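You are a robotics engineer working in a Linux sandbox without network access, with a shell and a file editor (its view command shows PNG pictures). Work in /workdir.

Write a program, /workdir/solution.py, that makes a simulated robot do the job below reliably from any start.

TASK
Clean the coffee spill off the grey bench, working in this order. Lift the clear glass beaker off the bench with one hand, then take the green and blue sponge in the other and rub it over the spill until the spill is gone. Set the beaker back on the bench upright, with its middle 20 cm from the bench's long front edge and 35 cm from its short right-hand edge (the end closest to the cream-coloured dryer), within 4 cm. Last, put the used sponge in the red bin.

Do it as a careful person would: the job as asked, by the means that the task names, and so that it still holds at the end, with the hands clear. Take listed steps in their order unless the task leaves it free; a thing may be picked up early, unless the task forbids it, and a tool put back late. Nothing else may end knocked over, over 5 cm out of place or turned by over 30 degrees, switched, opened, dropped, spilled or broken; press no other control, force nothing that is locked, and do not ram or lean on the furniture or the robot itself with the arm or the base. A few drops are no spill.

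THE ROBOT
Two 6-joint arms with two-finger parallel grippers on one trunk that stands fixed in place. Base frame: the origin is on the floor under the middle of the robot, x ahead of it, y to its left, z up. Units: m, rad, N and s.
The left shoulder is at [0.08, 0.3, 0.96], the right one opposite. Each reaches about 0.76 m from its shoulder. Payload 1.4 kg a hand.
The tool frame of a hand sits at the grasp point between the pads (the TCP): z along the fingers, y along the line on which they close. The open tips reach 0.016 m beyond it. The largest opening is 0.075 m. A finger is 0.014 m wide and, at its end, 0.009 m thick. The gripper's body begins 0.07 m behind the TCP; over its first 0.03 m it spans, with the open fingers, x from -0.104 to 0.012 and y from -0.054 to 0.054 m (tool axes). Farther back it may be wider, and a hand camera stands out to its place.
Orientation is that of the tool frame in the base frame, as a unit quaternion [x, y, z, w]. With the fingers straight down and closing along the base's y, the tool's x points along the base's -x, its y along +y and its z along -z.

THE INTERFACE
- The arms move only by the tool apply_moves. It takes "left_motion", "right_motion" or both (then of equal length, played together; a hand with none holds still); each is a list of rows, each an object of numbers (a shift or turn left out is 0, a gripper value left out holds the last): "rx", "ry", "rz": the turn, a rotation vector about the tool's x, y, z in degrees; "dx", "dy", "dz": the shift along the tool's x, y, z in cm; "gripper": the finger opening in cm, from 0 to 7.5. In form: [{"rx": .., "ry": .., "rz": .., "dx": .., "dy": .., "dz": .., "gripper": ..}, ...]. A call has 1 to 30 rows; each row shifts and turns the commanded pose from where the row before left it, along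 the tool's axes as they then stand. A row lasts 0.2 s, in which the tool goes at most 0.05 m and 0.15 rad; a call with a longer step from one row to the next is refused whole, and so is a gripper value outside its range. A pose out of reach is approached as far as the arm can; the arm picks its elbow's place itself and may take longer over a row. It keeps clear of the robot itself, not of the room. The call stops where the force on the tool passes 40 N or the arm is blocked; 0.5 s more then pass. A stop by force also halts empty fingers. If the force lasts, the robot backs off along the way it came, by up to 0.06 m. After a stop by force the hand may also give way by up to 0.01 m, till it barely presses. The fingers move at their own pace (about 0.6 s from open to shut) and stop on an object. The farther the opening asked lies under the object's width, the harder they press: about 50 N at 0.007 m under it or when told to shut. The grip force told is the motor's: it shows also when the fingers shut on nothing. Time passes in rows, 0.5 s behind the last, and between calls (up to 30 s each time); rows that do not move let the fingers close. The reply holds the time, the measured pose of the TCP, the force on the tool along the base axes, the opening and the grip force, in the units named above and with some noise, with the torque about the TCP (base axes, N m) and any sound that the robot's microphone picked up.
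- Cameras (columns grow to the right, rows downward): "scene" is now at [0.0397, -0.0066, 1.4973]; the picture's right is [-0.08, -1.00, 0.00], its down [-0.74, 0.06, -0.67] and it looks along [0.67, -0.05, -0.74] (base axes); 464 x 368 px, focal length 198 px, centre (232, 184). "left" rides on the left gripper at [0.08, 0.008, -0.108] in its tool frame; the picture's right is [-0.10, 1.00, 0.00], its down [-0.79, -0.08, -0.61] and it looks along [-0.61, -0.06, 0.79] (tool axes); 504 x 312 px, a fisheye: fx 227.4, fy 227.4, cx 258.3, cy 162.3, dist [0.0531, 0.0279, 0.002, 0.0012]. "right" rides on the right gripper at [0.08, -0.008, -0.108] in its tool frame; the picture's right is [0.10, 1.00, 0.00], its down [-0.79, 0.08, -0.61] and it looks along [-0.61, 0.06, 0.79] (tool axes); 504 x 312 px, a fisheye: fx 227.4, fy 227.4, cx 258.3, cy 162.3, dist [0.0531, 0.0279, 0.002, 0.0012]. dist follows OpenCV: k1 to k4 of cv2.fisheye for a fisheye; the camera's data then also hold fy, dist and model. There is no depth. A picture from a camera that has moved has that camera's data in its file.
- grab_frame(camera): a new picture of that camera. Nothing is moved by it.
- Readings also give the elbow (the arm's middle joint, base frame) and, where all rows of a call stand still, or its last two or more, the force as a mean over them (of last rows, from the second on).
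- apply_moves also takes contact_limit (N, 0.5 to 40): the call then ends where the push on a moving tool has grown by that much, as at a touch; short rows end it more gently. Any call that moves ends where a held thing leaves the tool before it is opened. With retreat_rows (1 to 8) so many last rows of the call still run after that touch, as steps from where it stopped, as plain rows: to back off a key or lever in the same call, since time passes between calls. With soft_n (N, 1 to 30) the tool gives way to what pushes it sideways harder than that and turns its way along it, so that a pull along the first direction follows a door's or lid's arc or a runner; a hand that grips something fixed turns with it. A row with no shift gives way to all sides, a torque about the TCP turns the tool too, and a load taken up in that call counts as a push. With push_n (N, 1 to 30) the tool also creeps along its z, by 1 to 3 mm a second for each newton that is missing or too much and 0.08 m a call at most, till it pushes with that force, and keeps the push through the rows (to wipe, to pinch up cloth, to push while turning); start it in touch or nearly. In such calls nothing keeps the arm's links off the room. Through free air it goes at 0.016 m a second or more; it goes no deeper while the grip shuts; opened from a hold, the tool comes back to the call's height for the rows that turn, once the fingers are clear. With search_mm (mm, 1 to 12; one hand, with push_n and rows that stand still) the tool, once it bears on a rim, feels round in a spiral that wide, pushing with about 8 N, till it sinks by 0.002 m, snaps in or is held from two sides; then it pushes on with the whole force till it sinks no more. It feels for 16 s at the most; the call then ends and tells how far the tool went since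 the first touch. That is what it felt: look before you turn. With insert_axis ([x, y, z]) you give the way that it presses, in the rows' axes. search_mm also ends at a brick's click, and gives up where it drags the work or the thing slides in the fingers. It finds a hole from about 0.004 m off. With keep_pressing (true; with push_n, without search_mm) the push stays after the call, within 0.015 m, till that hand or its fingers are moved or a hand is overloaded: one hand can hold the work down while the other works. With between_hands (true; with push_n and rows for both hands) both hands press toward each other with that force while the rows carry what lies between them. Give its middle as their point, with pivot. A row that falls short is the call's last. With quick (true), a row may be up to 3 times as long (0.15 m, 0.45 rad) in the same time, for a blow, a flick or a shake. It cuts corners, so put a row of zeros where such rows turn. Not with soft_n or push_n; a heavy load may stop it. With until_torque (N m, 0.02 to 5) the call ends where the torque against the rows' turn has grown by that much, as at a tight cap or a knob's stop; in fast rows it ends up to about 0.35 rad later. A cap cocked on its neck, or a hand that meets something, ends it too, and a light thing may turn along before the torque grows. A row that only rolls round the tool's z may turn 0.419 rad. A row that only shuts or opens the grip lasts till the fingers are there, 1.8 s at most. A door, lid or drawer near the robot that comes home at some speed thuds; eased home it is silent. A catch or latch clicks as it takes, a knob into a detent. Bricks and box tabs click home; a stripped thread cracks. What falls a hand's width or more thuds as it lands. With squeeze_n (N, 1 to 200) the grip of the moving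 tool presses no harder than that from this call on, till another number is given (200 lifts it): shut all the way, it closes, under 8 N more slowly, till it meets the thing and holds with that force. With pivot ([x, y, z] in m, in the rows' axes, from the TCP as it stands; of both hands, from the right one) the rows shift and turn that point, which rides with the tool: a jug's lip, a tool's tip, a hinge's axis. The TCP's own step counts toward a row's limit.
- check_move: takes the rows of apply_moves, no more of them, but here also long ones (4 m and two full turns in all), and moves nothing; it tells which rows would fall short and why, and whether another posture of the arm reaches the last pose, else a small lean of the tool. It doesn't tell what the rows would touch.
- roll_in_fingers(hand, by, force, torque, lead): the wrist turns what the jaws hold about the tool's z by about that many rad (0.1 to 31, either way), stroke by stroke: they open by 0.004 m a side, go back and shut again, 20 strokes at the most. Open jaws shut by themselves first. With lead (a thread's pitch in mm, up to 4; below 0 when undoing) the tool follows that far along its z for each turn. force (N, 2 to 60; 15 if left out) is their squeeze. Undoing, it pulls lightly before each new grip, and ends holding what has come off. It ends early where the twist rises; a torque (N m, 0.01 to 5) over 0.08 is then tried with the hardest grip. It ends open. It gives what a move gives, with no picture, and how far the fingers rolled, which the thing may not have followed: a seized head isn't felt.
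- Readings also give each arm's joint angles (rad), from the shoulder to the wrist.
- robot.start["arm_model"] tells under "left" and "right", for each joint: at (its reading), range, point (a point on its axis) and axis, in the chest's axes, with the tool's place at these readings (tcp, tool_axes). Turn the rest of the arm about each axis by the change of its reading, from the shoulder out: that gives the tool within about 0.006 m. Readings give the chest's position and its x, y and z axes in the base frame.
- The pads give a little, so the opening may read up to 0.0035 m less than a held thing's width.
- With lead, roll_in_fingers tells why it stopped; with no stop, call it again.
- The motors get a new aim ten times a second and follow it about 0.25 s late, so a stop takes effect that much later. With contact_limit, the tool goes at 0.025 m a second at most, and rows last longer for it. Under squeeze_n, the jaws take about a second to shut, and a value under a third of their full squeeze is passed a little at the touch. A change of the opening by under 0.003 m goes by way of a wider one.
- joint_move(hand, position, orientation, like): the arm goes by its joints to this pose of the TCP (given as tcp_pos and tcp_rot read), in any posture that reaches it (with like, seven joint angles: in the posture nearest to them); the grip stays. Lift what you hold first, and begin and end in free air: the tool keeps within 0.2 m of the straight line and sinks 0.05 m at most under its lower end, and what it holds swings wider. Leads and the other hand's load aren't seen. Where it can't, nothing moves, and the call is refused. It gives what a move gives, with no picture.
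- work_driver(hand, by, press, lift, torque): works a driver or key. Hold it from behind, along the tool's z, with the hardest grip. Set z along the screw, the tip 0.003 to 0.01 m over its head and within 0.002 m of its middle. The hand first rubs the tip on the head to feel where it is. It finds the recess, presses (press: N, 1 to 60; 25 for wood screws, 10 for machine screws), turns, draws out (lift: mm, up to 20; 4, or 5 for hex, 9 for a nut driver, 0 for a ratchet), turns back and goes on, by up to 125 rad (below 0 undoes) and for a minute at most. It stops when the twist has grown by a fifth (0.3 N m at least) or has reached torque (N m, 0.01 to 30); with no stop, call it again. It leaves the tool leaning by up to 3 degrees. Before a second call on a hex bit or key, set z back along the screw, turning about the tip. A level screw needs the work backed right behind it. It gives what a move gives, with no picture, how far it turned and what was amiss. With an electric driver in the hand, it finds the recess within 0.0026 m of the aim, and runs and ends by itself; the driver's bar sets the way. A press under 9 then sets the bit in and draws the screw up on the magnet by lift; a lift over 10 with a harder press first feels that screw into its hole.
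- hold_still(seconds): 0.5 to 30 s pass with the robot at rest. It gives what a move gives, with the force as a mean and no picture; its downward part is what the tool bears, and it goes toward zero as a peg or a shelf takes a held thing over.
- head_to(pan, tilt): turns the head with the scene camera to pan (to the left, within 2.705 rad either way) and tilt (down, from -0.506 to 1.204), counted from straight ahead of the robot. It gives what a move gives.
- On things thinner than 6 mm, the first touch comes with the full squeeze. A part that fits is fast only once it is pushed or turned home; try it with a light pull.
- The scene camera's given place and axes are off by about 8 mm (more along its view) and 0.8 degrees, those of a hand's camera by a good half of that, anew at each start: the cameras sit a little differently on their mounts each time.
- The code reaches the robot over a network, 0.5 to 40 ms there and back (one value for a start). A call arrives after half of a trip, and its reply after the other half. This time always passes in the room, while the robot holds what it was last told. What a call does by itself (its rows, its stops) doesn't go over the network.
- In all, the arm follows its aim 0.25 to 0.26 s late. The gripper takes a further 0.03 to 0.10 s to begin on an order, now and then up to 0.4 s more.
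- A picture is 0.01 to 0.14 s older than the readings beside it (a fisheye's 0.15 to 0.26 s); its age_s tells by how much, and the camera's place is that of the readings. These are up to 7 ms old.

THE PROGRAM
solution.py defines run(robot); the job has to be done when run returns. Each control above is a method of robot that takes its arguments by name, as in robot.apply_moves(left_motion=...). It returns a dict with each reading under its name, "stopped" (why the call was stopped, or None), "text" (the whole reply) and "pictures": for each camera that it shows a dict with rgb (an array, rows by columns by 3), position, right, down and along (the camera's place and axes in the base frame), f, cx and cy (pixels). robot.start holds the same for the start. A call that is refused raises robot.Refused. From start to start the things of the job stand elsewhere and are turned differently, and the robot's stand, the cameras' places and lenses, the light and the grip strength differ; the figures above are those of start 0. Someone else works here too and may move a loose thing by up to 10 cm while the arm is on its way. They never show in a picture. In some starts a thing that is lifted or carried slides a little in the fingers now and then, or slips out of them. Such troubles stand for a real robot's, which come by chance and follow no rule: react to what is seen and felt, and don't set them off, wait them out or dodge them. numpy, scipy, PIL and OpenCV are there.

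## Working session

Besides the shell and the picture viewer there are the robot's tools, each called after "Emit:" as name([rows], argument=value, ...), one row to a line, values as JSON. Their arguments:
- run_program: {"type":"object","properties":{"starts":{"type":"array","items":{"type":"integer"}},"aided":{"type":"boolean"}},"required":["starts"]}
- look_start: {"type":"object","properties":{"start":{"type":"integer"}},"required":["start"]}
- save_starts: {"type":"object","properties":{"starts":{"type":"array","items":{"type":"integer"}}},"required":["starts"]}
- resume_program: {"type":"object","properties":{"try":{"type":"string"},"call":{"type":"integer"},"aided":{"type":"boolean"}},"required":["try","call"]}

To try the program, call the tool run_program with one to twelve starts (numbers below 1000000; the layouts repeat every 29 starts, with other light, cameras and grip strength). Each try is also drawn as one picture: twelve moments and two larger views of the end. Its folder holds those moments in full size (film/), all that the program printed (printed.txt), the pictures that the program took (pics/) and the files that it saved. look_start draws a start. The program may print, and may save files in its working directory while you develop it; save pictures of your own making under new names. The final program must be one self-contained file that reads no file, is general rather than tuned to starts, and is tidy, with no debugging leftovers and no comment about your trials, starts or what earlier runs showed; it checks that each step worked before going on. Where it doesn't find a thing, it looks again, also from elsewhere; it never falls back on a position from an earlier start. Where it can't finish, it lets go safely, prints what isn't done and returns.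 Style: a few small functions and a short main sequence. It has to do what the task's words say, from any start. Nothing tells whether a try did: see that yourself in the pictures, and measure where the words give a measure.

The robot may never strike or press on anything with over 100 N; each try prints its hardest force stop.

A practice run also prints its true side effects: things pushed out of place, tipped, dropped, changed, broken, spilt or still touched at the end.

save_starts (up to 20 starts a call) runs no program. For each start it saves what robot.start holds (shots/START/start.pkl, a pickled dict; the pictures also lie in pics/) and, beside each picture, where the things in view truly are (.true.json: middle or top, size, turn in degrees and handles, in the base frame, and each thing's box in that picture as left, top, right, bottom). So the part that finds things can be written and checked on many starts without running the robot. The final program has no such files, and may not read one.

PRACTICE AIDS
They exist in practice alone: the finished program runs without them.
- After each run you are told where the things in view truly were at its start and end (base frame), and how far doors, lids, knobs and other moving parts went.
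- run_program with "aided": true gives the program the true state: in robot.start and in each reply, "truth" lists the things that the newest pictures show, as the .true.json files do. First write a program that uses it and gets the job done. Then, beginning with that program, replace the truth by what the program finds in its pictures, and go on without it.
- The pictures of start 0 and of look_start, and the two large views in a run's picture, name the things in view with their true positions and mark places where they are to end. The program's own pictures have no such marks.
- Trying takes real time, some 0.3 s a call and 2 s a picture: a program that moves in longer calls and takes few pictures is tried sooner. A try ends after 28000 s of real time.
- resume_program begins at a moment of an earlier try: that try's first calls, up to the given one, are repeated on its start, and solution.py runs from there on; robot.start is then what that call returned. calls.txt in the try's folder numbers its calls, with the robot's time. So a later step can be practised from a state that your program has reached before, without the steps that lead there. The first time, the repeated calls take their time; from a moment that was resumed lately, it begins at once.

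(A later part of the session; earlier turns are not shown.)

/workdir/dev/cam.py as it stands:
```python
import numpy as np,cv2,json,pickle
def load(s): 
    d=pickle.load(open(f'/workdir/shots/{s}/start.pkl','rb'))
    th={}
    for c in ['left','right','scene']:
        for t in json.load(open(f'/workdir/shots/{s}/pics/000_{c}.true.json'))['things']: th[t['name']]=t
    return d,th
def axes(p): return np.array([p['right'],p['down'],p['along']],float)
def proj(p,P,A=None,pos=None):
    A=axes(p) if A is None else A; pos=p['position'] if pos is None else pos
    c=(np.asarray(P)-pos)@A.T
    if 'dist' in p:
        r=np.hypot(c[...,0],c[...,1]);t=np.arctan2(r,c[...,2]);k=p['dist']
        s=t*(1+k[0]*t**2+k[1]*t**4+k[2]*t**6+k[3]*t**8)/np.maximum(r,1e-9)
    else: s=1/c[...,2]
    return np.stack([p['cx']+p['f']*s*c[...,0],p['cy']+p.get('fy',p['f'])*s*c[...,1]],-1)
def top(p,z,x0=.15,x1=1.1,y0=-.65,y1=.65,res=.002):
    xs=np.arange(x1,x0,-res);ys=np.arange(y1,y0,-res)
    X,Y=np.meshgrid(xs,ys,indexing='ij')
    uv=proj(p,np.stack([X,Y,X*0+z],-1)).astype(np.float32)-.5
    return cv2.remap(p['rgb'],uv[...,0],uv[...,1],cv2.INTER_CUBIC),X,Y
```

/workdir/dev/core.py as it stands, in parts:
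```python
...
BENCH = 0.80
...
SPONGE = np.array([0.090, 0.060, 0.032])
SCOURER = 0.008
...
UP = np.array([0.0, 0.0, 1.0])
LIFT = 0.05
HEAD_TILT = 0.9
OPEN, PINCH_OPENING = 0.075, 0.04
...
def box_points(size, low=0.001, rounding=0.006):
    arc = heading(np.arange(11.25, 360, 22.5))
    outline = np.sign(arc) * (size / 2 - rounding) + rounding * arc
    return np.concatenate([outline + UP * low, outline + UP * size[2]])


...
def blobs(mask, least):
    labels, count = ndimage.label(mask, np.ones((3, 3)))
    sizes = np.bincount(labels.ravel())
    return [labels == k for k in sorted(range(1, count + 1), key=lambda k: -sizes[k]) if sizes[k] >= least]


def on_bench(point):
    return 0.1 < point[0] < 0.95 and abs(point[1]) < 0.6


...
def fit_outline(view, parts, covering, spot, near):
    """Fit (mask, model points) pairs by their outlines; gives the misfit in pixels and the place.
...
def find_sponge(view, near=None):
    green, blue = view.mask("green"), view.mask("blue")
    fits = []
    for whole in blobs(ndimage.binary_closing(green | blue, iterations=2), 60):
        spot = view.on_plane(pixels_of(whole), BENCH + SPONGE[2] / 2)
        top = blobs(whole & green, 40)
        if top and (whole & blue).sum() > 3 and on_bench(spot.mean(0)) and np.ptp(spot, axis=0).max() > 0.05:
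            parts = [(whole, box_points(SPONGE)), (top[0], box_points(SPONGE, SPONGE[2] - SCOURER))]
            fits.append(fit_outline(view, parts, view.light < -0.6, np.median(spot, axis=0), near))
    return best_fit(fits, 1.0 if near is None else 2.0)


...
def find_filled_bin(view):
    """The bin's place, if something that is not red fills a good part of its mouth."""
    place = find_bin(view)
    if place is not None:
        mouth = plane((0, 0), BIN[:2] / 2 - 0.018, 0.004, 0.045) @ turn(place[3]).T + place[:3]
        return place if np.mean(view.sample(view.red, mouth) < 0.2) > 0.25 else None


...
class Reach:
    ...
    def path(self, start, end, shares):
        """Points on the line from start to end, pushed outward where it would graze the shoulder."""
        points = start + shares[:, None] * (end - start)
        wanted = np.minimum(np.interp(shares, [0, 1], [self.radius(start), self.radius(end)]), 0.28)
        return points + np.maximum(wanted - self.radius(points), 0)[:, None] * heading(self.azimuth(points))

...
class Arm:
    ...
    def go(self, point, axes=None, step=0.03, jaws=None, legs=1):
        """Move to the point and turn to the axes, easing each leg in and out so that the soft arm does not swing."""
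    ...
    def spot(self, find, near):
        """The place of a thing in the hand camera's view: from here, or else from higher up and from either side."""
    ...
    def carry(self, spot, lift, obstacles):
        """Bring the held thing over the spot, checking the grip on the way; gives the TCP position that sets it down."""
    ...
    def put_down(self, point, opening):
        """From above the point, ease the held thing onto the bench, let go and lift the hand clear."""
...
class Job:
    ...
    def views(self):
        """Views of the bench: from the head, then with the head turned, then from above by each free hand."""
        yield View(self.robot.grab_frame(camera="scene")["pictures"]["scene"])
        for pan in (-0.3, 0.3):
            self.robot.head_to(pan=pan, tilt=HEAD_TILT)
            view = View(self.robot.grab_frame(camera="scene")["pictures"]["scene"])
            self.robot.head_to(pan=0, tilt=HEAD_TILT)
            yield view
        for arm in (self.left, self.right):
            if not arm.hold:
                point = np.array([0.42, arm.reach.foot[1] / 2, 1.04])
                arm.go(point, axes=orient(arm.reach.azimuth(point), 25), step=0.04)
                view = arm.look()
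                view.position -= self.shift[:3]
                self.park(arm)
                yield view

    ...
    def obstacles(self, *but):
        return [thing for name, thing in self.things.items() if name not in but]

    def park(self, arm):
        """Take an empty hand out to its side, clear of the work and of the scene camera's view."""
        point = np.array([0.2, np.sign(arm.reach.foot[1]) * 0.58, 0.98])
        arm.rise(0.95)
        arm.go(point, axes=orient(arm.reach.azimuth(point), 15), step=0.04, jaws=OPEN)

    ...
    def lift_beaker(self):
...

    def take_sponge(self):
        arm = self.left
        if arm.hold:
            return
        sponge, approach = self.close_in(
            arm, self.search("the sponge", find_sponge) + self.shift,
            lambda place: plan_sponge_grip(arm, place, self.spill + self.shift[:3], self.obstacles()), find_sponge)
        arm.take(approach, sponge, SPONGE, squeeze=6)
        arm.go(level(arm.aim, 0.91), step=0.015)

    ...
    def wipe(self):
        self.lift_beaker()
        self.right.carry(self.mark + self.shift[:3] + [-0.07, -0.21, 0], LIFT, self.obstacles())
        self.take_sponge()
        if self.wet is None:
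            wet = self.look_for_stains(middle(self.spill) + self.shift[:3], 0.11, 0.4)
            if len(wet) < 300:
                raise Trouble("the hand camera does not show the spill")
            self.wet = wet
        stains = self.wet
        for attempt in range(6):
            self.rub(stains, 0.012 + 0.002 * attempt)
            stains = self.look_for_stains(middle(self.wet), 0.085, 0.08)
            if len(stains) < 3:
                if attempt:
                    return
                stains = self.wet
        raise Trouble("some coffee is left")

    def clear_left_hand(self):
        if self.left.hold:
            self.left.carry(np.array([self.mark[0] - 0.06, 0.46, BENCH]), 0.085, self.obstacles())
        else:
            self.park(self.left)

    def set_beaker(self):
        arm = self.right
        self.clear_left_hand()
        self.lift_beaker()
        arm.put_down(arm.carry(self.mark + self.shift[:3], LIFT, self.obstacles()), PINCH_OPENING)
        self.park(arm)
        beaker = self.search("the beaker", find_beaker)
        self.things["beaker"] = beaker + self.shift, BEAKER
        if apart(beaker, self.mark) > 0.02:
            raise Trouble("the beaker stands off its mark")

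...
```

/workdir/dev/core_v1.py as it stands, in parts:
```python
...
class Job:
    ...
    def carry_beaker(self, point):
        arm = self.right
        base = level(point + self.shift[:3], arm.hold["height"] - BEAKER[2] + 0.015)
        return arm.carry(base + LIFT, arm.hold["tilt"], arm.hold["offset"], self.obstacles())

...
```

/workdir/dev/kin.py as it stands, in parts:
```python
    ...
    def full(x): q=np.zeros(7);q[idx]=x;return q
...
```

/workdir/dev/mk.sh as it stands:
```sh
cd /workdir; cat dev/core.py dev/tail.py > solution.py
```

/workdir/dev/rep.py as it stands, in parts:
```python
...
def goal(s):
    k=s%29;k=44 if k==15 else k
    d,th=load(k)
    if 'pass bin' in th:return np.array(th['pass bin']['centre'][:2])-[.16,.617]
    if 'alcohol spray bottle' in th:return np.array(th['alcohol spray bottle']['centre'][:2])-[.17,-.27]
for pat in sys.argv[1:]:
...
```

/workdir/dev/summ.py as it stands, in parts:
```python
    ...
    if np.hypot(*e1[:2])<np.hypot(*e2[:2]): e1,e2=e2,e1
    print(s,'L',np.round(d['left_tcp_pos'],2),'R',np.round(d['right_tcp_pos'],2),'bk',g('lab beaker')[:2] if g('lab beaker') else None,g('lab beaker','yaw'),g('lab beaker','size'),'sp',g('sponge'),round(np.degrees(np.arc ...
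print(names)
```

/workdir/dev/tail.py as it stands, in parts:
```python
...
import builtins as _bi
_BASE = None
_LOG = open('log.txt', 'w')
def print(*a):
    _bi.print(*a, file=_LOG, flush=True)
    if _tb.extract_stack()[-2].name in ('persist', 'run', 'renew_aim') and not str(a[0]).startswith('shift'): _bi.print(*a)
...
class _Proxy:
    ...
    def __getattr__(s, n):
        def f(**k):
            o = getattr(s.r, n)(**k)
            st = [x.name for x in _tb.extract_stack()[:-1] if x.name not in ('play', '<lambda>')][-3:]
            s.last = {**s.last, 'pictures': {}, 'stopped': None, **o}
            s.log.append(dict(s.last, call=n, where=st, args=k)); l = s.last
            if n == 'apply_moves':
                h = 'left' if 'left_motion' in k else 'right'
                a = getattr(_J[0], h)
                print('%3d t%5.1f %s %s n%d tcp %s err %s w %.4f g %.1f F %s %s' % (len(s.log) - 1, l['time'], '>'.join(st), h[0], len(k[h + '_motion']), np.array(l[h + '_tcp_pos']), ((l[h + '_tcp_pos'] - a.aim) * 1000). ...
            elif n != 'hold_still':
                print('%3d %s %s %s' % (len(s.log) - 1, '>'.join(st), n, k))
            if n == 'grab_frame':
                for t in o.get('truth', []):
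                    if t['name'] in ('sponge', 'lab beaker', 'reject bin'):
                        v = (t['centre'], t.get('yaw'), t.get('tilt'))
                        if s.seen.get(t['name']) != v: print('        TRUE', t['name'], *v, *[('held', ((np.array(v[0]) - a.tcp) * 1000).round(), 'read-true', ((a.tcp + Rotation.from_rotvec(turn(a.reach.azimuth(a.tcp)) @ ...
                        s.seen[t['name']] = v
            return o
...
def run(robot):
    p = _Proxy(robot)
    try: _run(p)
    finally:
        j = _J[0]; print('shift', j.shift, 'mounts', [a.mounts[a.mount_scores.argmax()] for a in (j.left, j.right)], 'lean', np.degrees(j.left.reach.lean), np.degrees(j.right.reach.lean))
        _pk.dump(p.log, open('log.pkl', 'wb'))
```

```bash
cd /workdir && sed -n 26,110p runs/029_start41/log.txt | grep -v find_lean | cut -c1-190
```

```text
       find_beaker [ 0.404 -0.236  0.8    0.   ]
 15 t 29.9 take>settle>go r n12 tcp [ 0.404  -0.1991  0.8731] err [1. 2. 5.] w 0.0398 g 0.0 F [-0.2, 0.8, 1.5] 
 16 t 31.3 take>settle>go r n4 tcp [ 0.4028 -0.2017  0.8686] err [2. 2. 4.] w 0.0398 g 0.0 F [0.2, -0.1, 1.8] 
 17 t 33.4 lift_beaker>take>set_jaws r n3 tcp [ 0.4031 -0.2021  0.8682] err [2. 1. 3.] w 0.0131 g 21.1 F [-1.3, -0.1, 1.3] 
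 18 t 35.9 wipe>lift_beaker>go r n10 tcp [ 0.3967 -0.204   0.9155] err [-5. -1. -9.] w 0.0126 g 23.3 F [0.7, 0.4, -3.9] 
 19 t 37.6 wipe>carry>go r n6 tcp [ 0.431  -0.226   0.9199] err [-5.  1. -3.] w 0.0126 g 22.5 F [-3.8, -0.9, -2.1] 
 20 t 39.4 wipe>carry>go r n6 tcp [ 0.466  -0.2491  0.9181] err [-5.  1. -2.] w 0.0125 g 23.1 F [-5.2, 0.0, -2.3] 
 21 t 41.5 wipe>carry>go r n6 tcp [ 0.504  -0.2719  0.9207] err [-1.  1.  2.] w 0.0000 g 38.6 F [0.2, 0.5, 0.5] stopped in row 6 (right hand): the held thing left the tool; the commanded pos
wipe: stopped in row 6 (right hand): the held thing left the tool; the commanded pose is now the measured one
 23 t 44.1 back_off>release>set_jaws l n3 tcp [0.1994 0.5791 0.9808] err [-1. -1.  1.] w 0.0749 g 0.1 F [0.1, 0.8, -0.1] 
 24 t 45.5 back_off>park>go l n4 tcp [0.1994 0.5791 0.9808] err [-1. -1.  1.] w 0.0749 g 0.0 F [0.2, -0.3, 0.2] 
 25 persist>back_off>renew_aim joint_move {'hand': 'left', 'position': [np.float64(0.2), np.float64(0.58), np.float64(0.98)], 'orientation': [np.float64(-0.5214142237764504), np.float64(0.84
 26 t 47.7 back_off>release>set_jaws r n3 tcp [ 0.504  -0.2717  0.9206] err [ 0.  0. -0.] w 0.0399 g 0.0 F [0.7, 0.9, 0.1] 
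 27 t 49.2 park>rise>go r n5 tcp [ 0.5025 -0.2717  0.9413] err [-2.  0. -9.] w 0.0399 g 0.0 F [1.1, -0.2, -2.3] 
 28 t 53.4 back_off>park>go r n18 tcp [ 0.2    -0.5781  0.9796] err [ 0.  2. -0.] w 0.0752 g 0.0 F [-2.5, 4.9, -2.9] 
 29 persist>back_off>renew_aim joint_move {'hand': 'right', 'position': [np.float64(0.2), np.float64(-0.58), np.float64(0.98)], 'orientation': [np.float64(0.5244004831655729), np.float64(0.8
 30 lift_beaker>search>views grab_frame {'camera': 'scene'}
        TRUE lab beaker [0.497, -0.27, 0.847] 140.0 0
       find_beaker [ 0.49  -0.264  0.8    0.   ]
       plan_pinch [ 0.4911 -0.2344  0.869 ] az -6 tilt 27.5 roll -0 slack 0.116
 31 t 59.5 lift_beaker>close_in>go r n21 tcp [ 0.4624 -0.2662  0.947 ] err [-4. -1. -0.] w 0.0752 g 0.0 F [-4.2, -1.2, -2.5] 
 33 close_in>spot>look grab_frame {'camera': 'right'}
       find_beaker [ 0.491 -0.27   0.802  0.   ]
       plan_pinch [ 0.4864 -0.2367  0.871 ] az 4 tilt 27.5 roll 0 slack 0.123
 34 t 63.0 lift_beaker>close_in>go r n6 tcp [ 0.468  -0.2397  0.932 ] err [ 0. -2.  6.] w 0.0401 g 0.0 F [-0.3, -0.6, 2.2] 
 35 t 64.3 close_in>settle>go r n4 tcp [ 0.468  -0.2379  0.9244] err [ 1. -2.  4.] w 0.0401 g 0.0 F [-3.2, -1.5, 0.4] 
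 37 close_in>spot>look grab_frame {'camera': 'right'}
       find_beaker [ 0.492 -0.269  0.8    0.   ]
 38 t 68.7 take>settle>go r n11 tcp [ 0.489  -0.2348  0.8709] err [ 2. -1.  6.] w 0.0401 g 0.0 F [0.0, -0.5, 1.7] 
 39 t 71.0 lift_beaker>take>set_jaws r n3 tcp [ 0.4885 -0.2345  0.8705] err [ 2. -0.  6.] w 0.0109 g 22.0 F [-0.1, -0.7, 2.5] 
 40 t 73.5 wipe>lift_beaker>go r n10 tcp [ 0.482  -0.2354  0.9122] err [ -5.  -1. -12.] w 0.0026 g 23.4 F [0.6, -0.2, -3.0] 
wipe: the right hand has lost what it held
 42 t 76.2 back_off>release>set_jaws l n3 tcp [0.1999 0.5792 0.9806] err [-0. -1.  1.] w 0.0749 g 0.0 F [0.4, -1.2, -0.4] 
 43 t 77.5 back_off>park>go l n4 tcp [0.1999 0.5793 0.9806] err [-0. -1.  1.] w 0.0749 g 0.0 F [-0.3, -1.5, -0.4] 
 44 persist>back_off>renew_aim joint_move {'hand': 'left', 'position': [np.float64(0.2), np.float64(0.58), np.float64(0.98)], 'orientation': [np.float64(-0.5214142237764504), np.float64(0.84
 45 t 80.1 persist>back_off>go r n7 tcp [ 0.485  -0.2348  0.9046] err [-2. -1. -0.] w 0.0026 g 23.4 F [1.4, 0.1, 1.2] 
 46 t 81.5 back_off>release>set_jaws r n3 tcp [ 0.485  -0.2344  0.9046] err [-2. -0. -0.] w 0.0400 g 0.1 F [0.5, -0.6, 1.4] 
 47 t 83.2 park>rise>go r n6 tcp [ 0.4858 -0.2341  0.9419] err [-1.  0. -8.] w 0.0400 g 0.0 F [-4.4, -0.4, -3.5] 
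 48 t 87.3 back_off>park>go r n18 tcp [ 0.2008 -0.5775  0.9795] err [ 1.  2. -0.] w 0.0752 g 0.1 F [-1.8, 3.3, -1.6] 
 49 persist>back_off>renew_aim joint_move {'hand': 'right', 'position': [np.float64(0.2), np.float64(-0.58), np.float64(0.98)], 'orientation': [np.float64(0.5216564806356296), np.float64(0.8
 50 lift_beaker>search>views grab_frame {'camera': 'scene'}
        TRUE lab beaker [0.492, -0.265, 0.847] 139.0 0
       find_beaker [ 0.486 -0.26   0.8    0.   ]
       plan_pinch [ 0.49   -0.2315  0.869 ] az -5 tilt 30.0 roll 0 slack 0.128
 51 t 93.8 lift_beaker>close_in>go r n21 tcp [ 0.4553 -0.2637  0.9458] err [-4. -1. -0.] w 0.0752 g 0.0 F [-4.3, -1.2, -1.6] 
 53 close_in>spot>look grab_frame {'camera': 'right'}
       find_beaker [ 0.486 -0.264  0.802  0.   ]
       plan_pinch [ 0.4867 -0.2304  0.871 ] az -5 tilt 27.5 roll 0 slack 0.120
 54 t 97.4 lift_beaker>close_in>go r n6 tcp [ 0.4656 -0.2298  0.9276] err [-3. -1.  2.] w 0.0399 g 0.1 F [-2.6, -0.8, -0.3] 
 56 close_in>spot>look grab_frame {'camera': 'right'}
       find_beaker [ 0.486 -0.264  0.802  0.   ]
 57 t101.7 take>settle>go r n11 tcp [ 0.4899 -0.2278  0.8753] err [1. 2. 6.] w 0.0399 g 0.1 F [-0.8, 0.1, 1.6] 
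 58 t103.1 take>settle>go r n4 tcp [ 0.4882 -0.231   0.8706] err [1. 1. 5.] w 0.0399 g 0.1 F [2.8, 0.6, 1.1] 
 59 t105.4 lift_beaker>take>set_jaws r n3 tcp [ 0.4884 -0.2296  0.8705] err [2. 2. 5.] w 0.0107 g 22.4 F [-0.2, 0.6, 2.3] 
 60 t107.9 wipe>lift_beaker>go r n10 tcp [ 0.482  -0.2307  0.914 ] err [ -5.   1. -12.] w 0.0106 g 22.2 F [0.7, 0.5, -2.6] 
 61 t109.6 wipe>carry>go r n6 tcp [ 0.499  -0.2718  0.9178] err [-6.  1. -3.] w 0.0106 g 21.3 F [-4.9, 0.3, -1.2] 
 62 take_sponge>search>views grab_frame {'camera': 'scene'}
        TRUE lab beaker [0.503, -0.301, 0.895] 139.0 3 ('held', array([  4., -29., -23.]), 'read-true', array([-4., -5.,  1.]))
       find_sponge [  0.4884   0.0916   0.8    -79.8162]
       plan_sponge_grip [0.4837 0.1136 0.827 ] az -80 tilt 37.5 roll -0 slack 0.099
 63 t117.1 take_sponge>close_in>go l n30 tcp [0.4814 0.1221 0.932 ] err [-1.  4.  2.] w 0.0749 g 0.0 F [-7.8, 0.8, -1.2] 
 64 t117.8 take_sponge>close_in>go l n1 tcp [0.4827 0.1206 0.9318] err [-0.  2.  2.] w 0.0749 g 0.0 F [-5.4, 0.5, -1.4] 
 65 t119.4 take_sponge>close_in>go l n5 tcp [0.4839 0.1201 0.8938] err [1. 2. 7.] w 0.0749 g 0.1 F [0.1, 0.9, 2.2] 
 67 close_in>spot>look grab_frame {'camera': 'left'}
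        TRUE lab beaker [0.504, -0.301, 0.896] 138.0 2 ('held', array([  3., -29., -22.]), 'read-true', array([-4., -6.,  1.]))
       find_sponge [  0.4945   0.0837   0.8032 100.8895]
       plan_sponge_grip [0.4903 0.1052 0.8302] az -79 tilt 34.5 roll 0 slack 0.095
 68 t123.0 take_sponge>close_in>go l n6 tcp [0.4918 0.1054 0.8678] err [1. 0. 8.] w 0.0749 g 0.1 F [0.9, 0.0, 1.9] 
 69 t124.5 close_in>settle>go l n5 tcp [0.4911 0.1053 0.8608] err [2. 0. 8.] w 0.0749 g 0.1 F [-0.1, 0.4, 2.2] 
 71 close_in>spot>look grab_frame {'camera': 'left'}
       find_sponge [  0.496    0.0819   0.8026 100.873 ]
 72 t128.6 take>settle>go l n8 tcp [0.4914 0.1029 0.8287] err [ 2. -0.  7.] w 0.0749 g 0.1 F [1.1, 0.0, 1.2] 
 73 t131.1 take_sponge>take>set_jaws l n3 tcp [0.4915 0.1028 0.8286] err [ 2. -0.  7.] w 0.0538 g 3.6 F [-0.8, 0.6, 2.1] 
 74 t133.8 wipe>take_sponge>go l n11 tcp [0.4875 0.105  0.9003] err [ -2.   2. -10.] w 0.0466 g 5.5 F [0.2, 0.3, -2.4] 
 75 t137.1 wipe>look_for_stains>go l n14 tcp [ 0.5329 -0.0105  0.9088] err [-3.  3.  1.] w 0.0466 g 4.3 F [-3.6, 2.1, -1.1] 
 77 wipe>look_for_stains>look grab_frame {'camera': 'left'}
        TRUE sponge [0.551, -0.022, 0.896] None None ('held', array([ 18., -11., -13.]), 'read-true', array([ 1., -1.,  7.]))
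       find_stains 1407 [ 0.5852 -0.046 ] [0.084 0.102]
```

```bash
cd /workdir && cat > dev/t34.py <<'E'
import sys;sys.path.insert(0,'dev')
from cam import load
import numpy as np,cv2
import matplotlib;matplotlib.use('Agg')
import matplotlib.pyplot as plt
fig,ax=plt.subplots(figsize=(12,9))
for s in list(range(15))+[44]+list(range(16,29)):
    d,th=load(s)
    g=np.array(th['pass bin']['centre'][:2])-[.16,.617] if 'pass bin' in th else np.array(th['alcohol spray bottle']['centre'][:2])-[.17,-.27]
    b=th.get('antistatic brush')
    if s==0: print(b, list(th))
    be=np.array(th['lab beaker']['centre'][:2])-g
    ax.plot(-be[1],be[0],'bo');ax.text(-be[1],be[0],str(s))
    if b:
        c=np.array(b['centre'][:2])-g;y=np.radians(b['yaw']);R=np.array([[np.cos(y),-np.sin(y)],[np.sin(y),np.cos(y)]])
        P=c+(np.array([[1,1],[1,-1],[-1,-1],[-1,1],[1,1]])*b['size'][:2]/2)@R.T
        ax.plot(-P[:,1],P[:,0],'k-',lw=.6);ax.text(-c[1],c[0],str(s),color='r')
ax.plot([0,.21],[0,-.07],'g-o');ax.set_aspect('equal');ax.grid();fig.savefig('v/a.png')
E
python3 dev/t34.py
```

```text
Traceback (most recent call last):
  File "/workdir/dev/t34.py", line 4, in <module>
    import matplotlib;matplotlib.use('Agg')
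    ^^^^^^^^^^^^^^^^^
ModuleNotFoundError: No module named 'matplotlib'
```

```bash
cd /workdir && cat > dev/t34.py <<'E'
import sys;sys.path.insert(0,'dev')
from cam import load
import numpy as np,cv2
im=np.full((900,1200,3),255,np.uint8)
def P(p): return (int(400-p[1]*1800),int(400-p[0]*1800))
for k in np.arange(-.5,.5,.05): cv2.line(im,P((k,-1)),P((k,1)),(225,)*3);cv2.line(im,P((-1,k)),P((1,k)),(225,)*3)
for s in list(range(15))+[44]+list(range(16,29)):
    d,th=load(s)
    g=np.array(th['pass bin']['centre'][:2])-[.16,.617] if 'pass bin' in th else np.array(th['alcohol spray bottle']['centre'][:2])-[.17,-.27]
    b=th.get('antistatic brush')
    if s==0: print(b, list(th))
    be=np.array(th['lab beaker']['centre'][:2])-g
    cv2.circle(im,P(be),4,(255,0,0),-1);cv2.putText(im,str(s),P(be),0,.5,(255,0,0))
    if b:
        c=np.array(b['centre'][:2])-g;y=np.radians(b['yaw']);R=np.array([[np.cos(y),-np.sin(y)],[np.sin(y),np.cos(y)]])
        Q=c+(np.array([[1,1],[1,-1],[-1,-1],[-1,1],[1,1]])*b['size'][:2]/2)@R.T
        cv2.polylines(im,[np.array([P(q) for q in Q])],1,(0,0,0));cv2.putText(im,str(s),P(c),0,.5,(0,0,255))
cv2.line(im,P((0,0)),P((-.07,-.21)),(0,160,0),2)
for q in ((0,0),(-.07,-.21)):cv2.circle(im,P(q),63,(0,160,0),2)
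cv2.line(im,P((-.2,1)),P((-.2,-.35)),(0,0,255));cv2.line(im,P((1,-.35)),P((-.2,-.35)),(0,0,255))
cv2.imwrite('v/a.png',im)
E
python3 dev/t34.py
```

```text
{'name': 'antistatic brush', 'centre': [0.586, -0.2, 0.817], 'size': [0.094, 0.034, 0.034], 'yaw': -20.0, 'tilt': 0, 'foot_top_z': [0.8, 0.834], 'box': [260, 183, 271, 204]} ['lab beaker', 'sponge', 'reject bin', 'pass bin', 'antistatic brush']Traceback (most recent call last):
  File "/workdir/dev/t34.py", line 9, in <module>
    g=np.array(th['pass bin']['centre'][:2])-[.16,.617] if 'pass bin' in th else np.array(th['alcohol spray bottle']['centre'][:2])-[.17,-.27]
                                                                                          ~~^^^^^^^^^^^^^^^^^^^^^^^^
KeyError: 'alcohol spray bottle'
```

View /workdir/v/a.png

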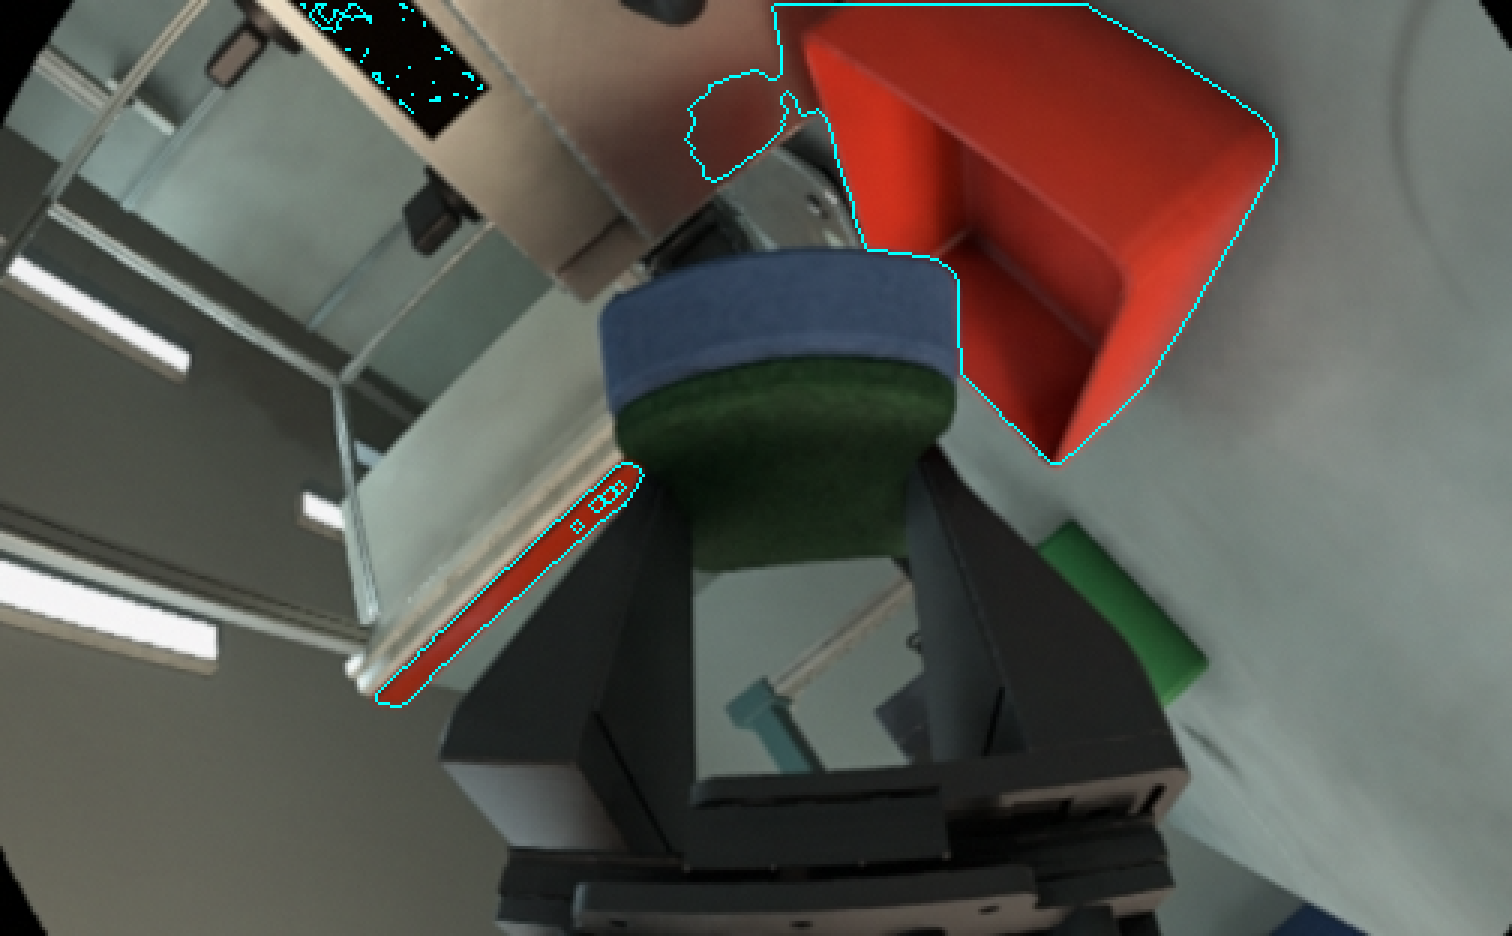

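```bash
cd /workdir && sed -i "s#^    g=np.array(th\['pass bin'\].*#    g=np.array(th['pass bin']['centre'][:2])-[.16,.617] if 'pass bin' in th else np.array(th['alcohol spray bottle']['centre'][:2])-[.17,-.27] if 'alcohol spray bottle' in th else core.middle(core.find_spill(core.View(d['pictures']['scene'])))[:2]-[0,.06]#; s#^import numpy as np,cv2#import numpy as np,cv2,core#" dev/t34.py && python3 dev/t34.py
```

```text
{'name': 'antistatic brush', 'centre': [0.586, -0.2, 0.817], 'size': [0.094, 0.034, 0.034], 'yaw': -20.0, 'tilt': 0, 'foot_top_z': [0.8, 0.834], 'box': [260, 183, 271, 204]} ['lab beaker', 'sponge', 'reject bin', 'pass bin', 'antistatic brush']
```

View /workdir/v/a.png

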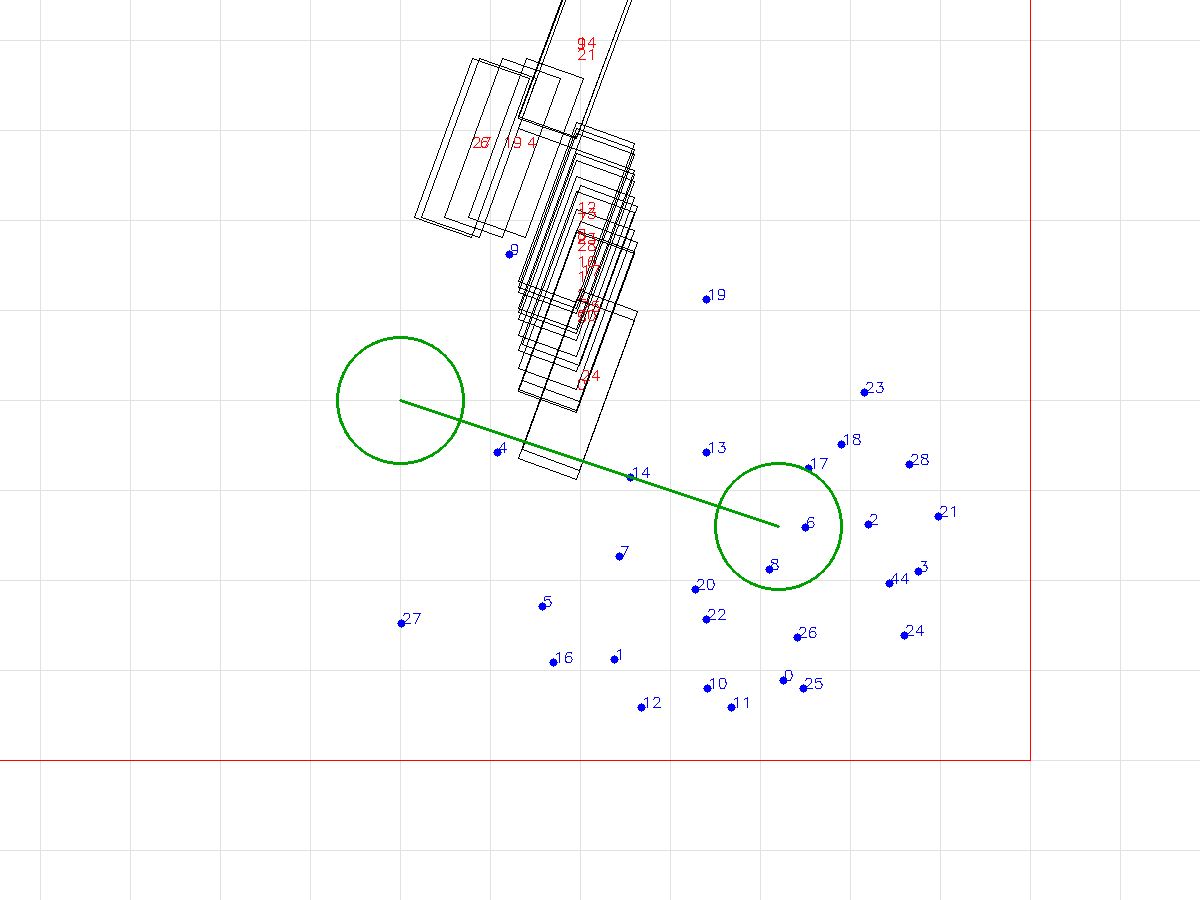

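```bash
cd /workdir && python3 - <<'E'
p='dev/core.py';s=open(p).read()
def rep(a,b):
    global s
    assert s.count(a)==1,(s.count(a),a)
    s=s.replace(a,b)
rep("LIFT = 0.05\n","LIFT, HOLD_UP = 0.047, 0.07  # the glass is carried low, and held higher during the wiping\n")
rep('''        self.lift_beaker()
        self.right.carry(self.mark + self.shift[:3] + [-0.07, -0.21, 0], LIFT, self.obstacles())
        self.take_sponge()
''','''        self.lift_beaker()
        self.right.go(self.carry_beaker(-0.1, -0.21) + HOLD_UP * UP, step=0.012)
        self.take_sponge()
''')
rep('''    def take_sponge(self):''','''    def carry_beaker(self, ahead, left):
        """Carry the beaker to a spot measured from its mark; gives the TCP position that sets it down there."""
        return self.right.carry(self.mark + self.shift[:3] + [ahead, left, 0], LIFT, self.obstacles())

    def take_sponge(self):''')
rep('''        if self.left.hold:
            self.left.carry(np.array([self.mark[0] - 0.06, 0.46, BENCH]), 0.085, self.obstacles())
        else:
            self.park(self.left)
''','''        self.take_sponge()
        self.left.carry(np.array([self.mark[0] - 0.06, 0.46, BENCH]), 0.085, self.obstacles())
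''')
rep('''        arm.put_down(arm.carry(self.mark + self.shift[:3], LIFT, self.obstacles()), PINCH_OPENING)
''','''        self.carry_beaker(-0.1, -0.02)
        arm.put_down(self.carry_beaker(0, 0), PINCH_OPENING)
''')
rep('''        if not arm.hold:
            self.take_sponge()
            self.clear_left_hand()
''','''        if not arm.hold:
            if find_filled_bin(next(self.views())) is not None:
                return
            self.clear_left_hand()
''')
rep('''        top = blobs(whole & green, 40)
        if top and (whole & blue).sum() > 3 and on_bench(spot.mean(0)) and np.ptp(spot, axis=0).max() > 0.05:
            parts = [(whole, box_points(SPONGE)), (top[0], box_points(SPONGE, SPONGE[2] - SCOURER))]
            fits.append(fit_outline(view, parts, view.light < -0.6, np.median(spot, axis=0), near))
''','''        for upper, lower, seam in ((green, blue, SPONGE[2] - SCOURER), (blue, green, SCOURER)):
            top = blobs(whole & upper, 40)
            if top and (whole & lower).sum() > 3 and on_bench(spot.mean(0)) and np.ptp(spot, axis=0).max() > 0.05:
                parts = [(whole, box_points(SPONGE)), (top[0], box_points(SPONGE, seam))]
                fits.append(fit_outline(view, parts, view.light < -0.6, np.median(spot, axis=0), near))
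''')
open(p,'w').write(s)

p='dev/tail.py';s=open(p).read()
rep("_BASE = None","_BASE = None\n_DROP = {}")
rep('''            o = getattr(s.r, n)(**k)
''','''            names = '>'.join(x.name for x in _tb.extract_stack()[:-1])
            for key in list(_DROP):
                if n == 'apply_moves' and key[0] + '_motion' in k and key[1] in names:
                    _DROP[key][0] -= 1
                    if _DROP[key][0] < 0:
                        rows = k[key[0] + '_motion']; rows[len(rows) // 3]['gripper'] = _DROP[key][1]; rows += [{}, {}, {'gripper': 0}, {}, {}, {}]; del _DROP[key]; print('DROP')
            o = getattr(s.r, n)(**k)
''')
rep("    p = _Proxy(robot)\n","    p = _Proxy(robot)\n    if _DROPS: _DROP.update(_DROPS[int(abs(robot.start['right_tcp_pos'][0]) * 1e4) % len(_DROPS)]); print('drops', _DROP)\n")
rep("_DROP = {}","_DROP = {}\n_DROPS = []")
open(p,'w').write(s)
E
sh dev/mk.sh; sed -i "s#^_DROPS = \[\]#_DROPS = [{('left','look_for_stains'):[0,6.0],('left','set_beaker>clear_left_hand>carry'):[1,6.0],('left','bin_sponge>close_in>go'):[0,6.0]}]#" solution.py; grep -n "^_DROPS" solution.py
```

```text
900:_DROPS = [{('left','look_for_stains'):[0,6.0],('left','set_beaker>clear_left_hand>carry'):[1,6.0],('left','bin_sponge>close_in>go'):[0,6.0]}]
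```

Emit:
run_program(starts=[1,24,3], aided=true)

```text
start 1: the program ran to its end; ended at 343 s after 174 calls; force stops 0; side effects: reject bin was pushed out of place; picture: runs/030_start1/film.png
truly, at the start (base frame, m): lab beaker middle [0.236, -0.171, 0.847], turned 53.0 degrees; sponge middle [0.3, 0.201, 0.816]; reject bin middle [0.518, 0.249, 0.825], turned -31.0 degrees; antistatic brush middle [0.446, -0.15, 0.817], turned -20.0 degrees; alcohol spray bottle middle [0.55, -0.32, 0.912], turned 110.0 degrees; alcohol spray bottle trigger middle [0.56, -0.349, 0.98], turned to -0.0 degrees (shut 0.0, open 20.0); pass bin middle [0.54, 0.565, 0.825], turned -90.0 degrees; dryer power switch middle [0.73, 0.145, 0.956], turned to 0.0 degrees (shut 0.0, open 90.0); dryer drawer middle [0.715, 0.06, 0.849], slid to 0.0 (shut 0.0, open 0.16); dryer heat switch middle [0.73, 0.06, 0.956], turned to 0.0 degrees (shut 0.0, open 90.0)
truly, at the end (base frame, m): lab beaker middle [0.39, -0.046, 0.847], turned 54.0 degrees; sponge middle [0.582, 0.201, 0.82]; check bench top top [0.6, 0.825, 0.8], turned -90.0 degrees; reject bin middle [0.574, 0.203, 0.825], turned -13.0 degrees; press ram middle [0.535, 0.731, 0.968], slid to -0.0 (shut 0.0, open 0.031); press lever middle [0.548, 0.69, 1.078], turned to -0.0 degrees (shut 0.0, open 65.0); pass bin middle [0.54, 0.565, 0.825], turned -90.0 degrees; alcohol spray bottle trigger middle [0.56, -0.349, 0.98], turned to -0.0 degrees (shut 0.0, open 20.0); alcohol spray bottle middle [0.55, -0.32, 0.912], turned 110.0 degrees
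truly, parts that move: alcohol spray bottle trigger turns from 0 (shut) to 20 (open) degrees: -0 at the start, -0 to -0 on the way, -0 at the end; dryer power switch turns from 0 (shut) to 90 (open) degrees: 0 at the start, 0 to 0 on the way, 0 at the end; dryer drawer slides from 0 (shut) to 160 (open) mm: 0 at the start, 0 to 0 on the way, 0 at the end; dryer heat switch turns from 0 (shut) to 90 (open) degrees: 0 at the start, 0 to 0 on the way, 0 at the end; press ram slides from 0 (shut) to 31 (open) mm: -0 at the start, -0 to -0 on the way, -0 at the end; press lever turns from 0 (shut) to 65 (open) degrees: -0 at the start, -0 to -0 on the way, -0 at the end; dryer start button slides from 0 (shut) to 4 (open) mm: -0 at the start, -0 to -0 on the way, -0 at the end; parts scale tare button slides from 0 (shut) to 2 (open) mm: -0 at the start, -0 to -0 on the way, -0 at the end
drops {('left', 'look_for_stains'): [0, 6.0], ('left', 'set_beaker>clear_left_hand>carry'): [1, 6.0], ('left', 'bin_sponge>close_in>go'): [0, 6.0]}
wipe: the right hand fell short of its aim
wipe: the rows must be a list of 1 to 30 entries
bin_sponge: the left hand has lost what it held

start 24: the program ran to its end; ended at 224 s after 109 calls; force stops 0; side effects: none; picture: runs/030_start24/film.png
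truly, at the start (base frame, m): lab beaker middle [0.399, -0.23, 0.847], turned 80.0 degrees; sponge middle [0.408, 0.248, 0.816]; reject bin middle [0.616, 0.283, 0.825], turned -125.0 degrees; antistatic brush middle [0.541, -0.05, 0.817], turned -20.0 degrees; alcohol spray bottle middle [0.7, -0.22, 0.912], turned 110.0 degrees; alcohol spray bottle trigger middle [0.71, -0.249, 0.98], turned to -0.0 degrees (shut 0.0, open 20.0)
truly, at the end (base frame, m): lab beaker middle [0.523, 0.049, 0.847], turned 116.0 degrees; sponge middle [0.612, 0.278, 0.82]; reject bin middle [0.616, 0.283, 0.825], turned -125.0 degrees
truly, parts that move: alcohol spray bottle trigger turns from 0 (shut) to 20 (open) degrees: -0 at the start, -0 to -0 on the way, -0 at the end; dryer drawer slides from 0 (shut) to 160 (open) mm: 0 at the start, 0 to 0 on the way, 0 at the end; dryer start button slides from 0 (shut) to 4 (open) mm: -0 at the start, -0 to -0 on the way, -0 at the end; dryer power switch turns from 0 (shut) to 90 (open) degrees: 0 at the start, 0 to 0 on the way, 0 at the end; dryer heat switch turns from 0 (shut) to 90 (open) degrees: 0 at the start, 0 to 0 on the way, 0 at the end; press ram slides from 0 (shut) to 31 (open) mm: -0 at the start, -0 to -0 on the way, -0 at the end; press lever turns from 0 (shut) to 65 (open) degrees: -0 at the start, -0 to -0 on the way, -0 at the end; parts scale tare button slides from 0 (shut) to 2 (open) mm: -0 at the start, -0 to -0 on the way, -0 at the end
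drops {('left', 'look_for_stains'): [0, 6.0], ('left', 'set_beaker>clear_left_hand>carry'): [1, 6.0], ('left', 'bin_sponge>close_in>go'): [0, 6.0]}

start 3: the program ran to its end; ended at 248 s after 123 calls; force stops 0; side effects: none; picture: runs/030_start3/film.png
truly, at the start (base frame, m): lab beaker middle [0.482, -0.3, 0.847], turned -14.0 degrees; sponge middle [0.446, 0.205, 0.816]; check bench top top [0.8, 0.875, 0.8], turned -90.0 degrees; reject bin middle [0.65, 0.299, 0.825], turned -89.0 degrees
truly, at the end (base frame, m): lab beaker middle [0.584, 0.003, 0.847], turned 48.0 degrees; sponge middle [0.653, 0.298, 0.82]; reject bin middle [0.65, 0.299, 0.825], turned -89.0 degrees
truly, parts that move: alcohol spray bottle trigger turns from 0 (shut) to 20 (open) degrees: -0 at the start, -0 to -0 on the way, -0 at the end; dryer drawer slides from 0 (shut) to 160 (open) mm: 0 at the start, 0 to 0 on the way, 0 at the end; dryer heat switch turns from 0 (shut) to 90 (open) degrees: 0 at the start, 0 to 0 on the way, 0 at the end; dryer power switch turns from 0 (shut) to 90 (open) degrees: 0 at the start, 0 to 0 on the way, 0 at the end; press ram slides from 0 (shut) to 31 (open) mm: -0 at the start, -0 to -0 on the way, -0 at the end; press lever turns from 0 (shut) to 65 (open) degrees: -0 at the start, -0 to -0 on the way, -0 at the end
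drops {('left', 'look_for_stains'): [0, 6.0], ('left', 'set_beaker>clear_left_hand>carry'): [1, 6.0], ('left', 'bin_sponge>close_in>go'): [0, 6.0]}
set_beaker: the left hand has lost what it held
```

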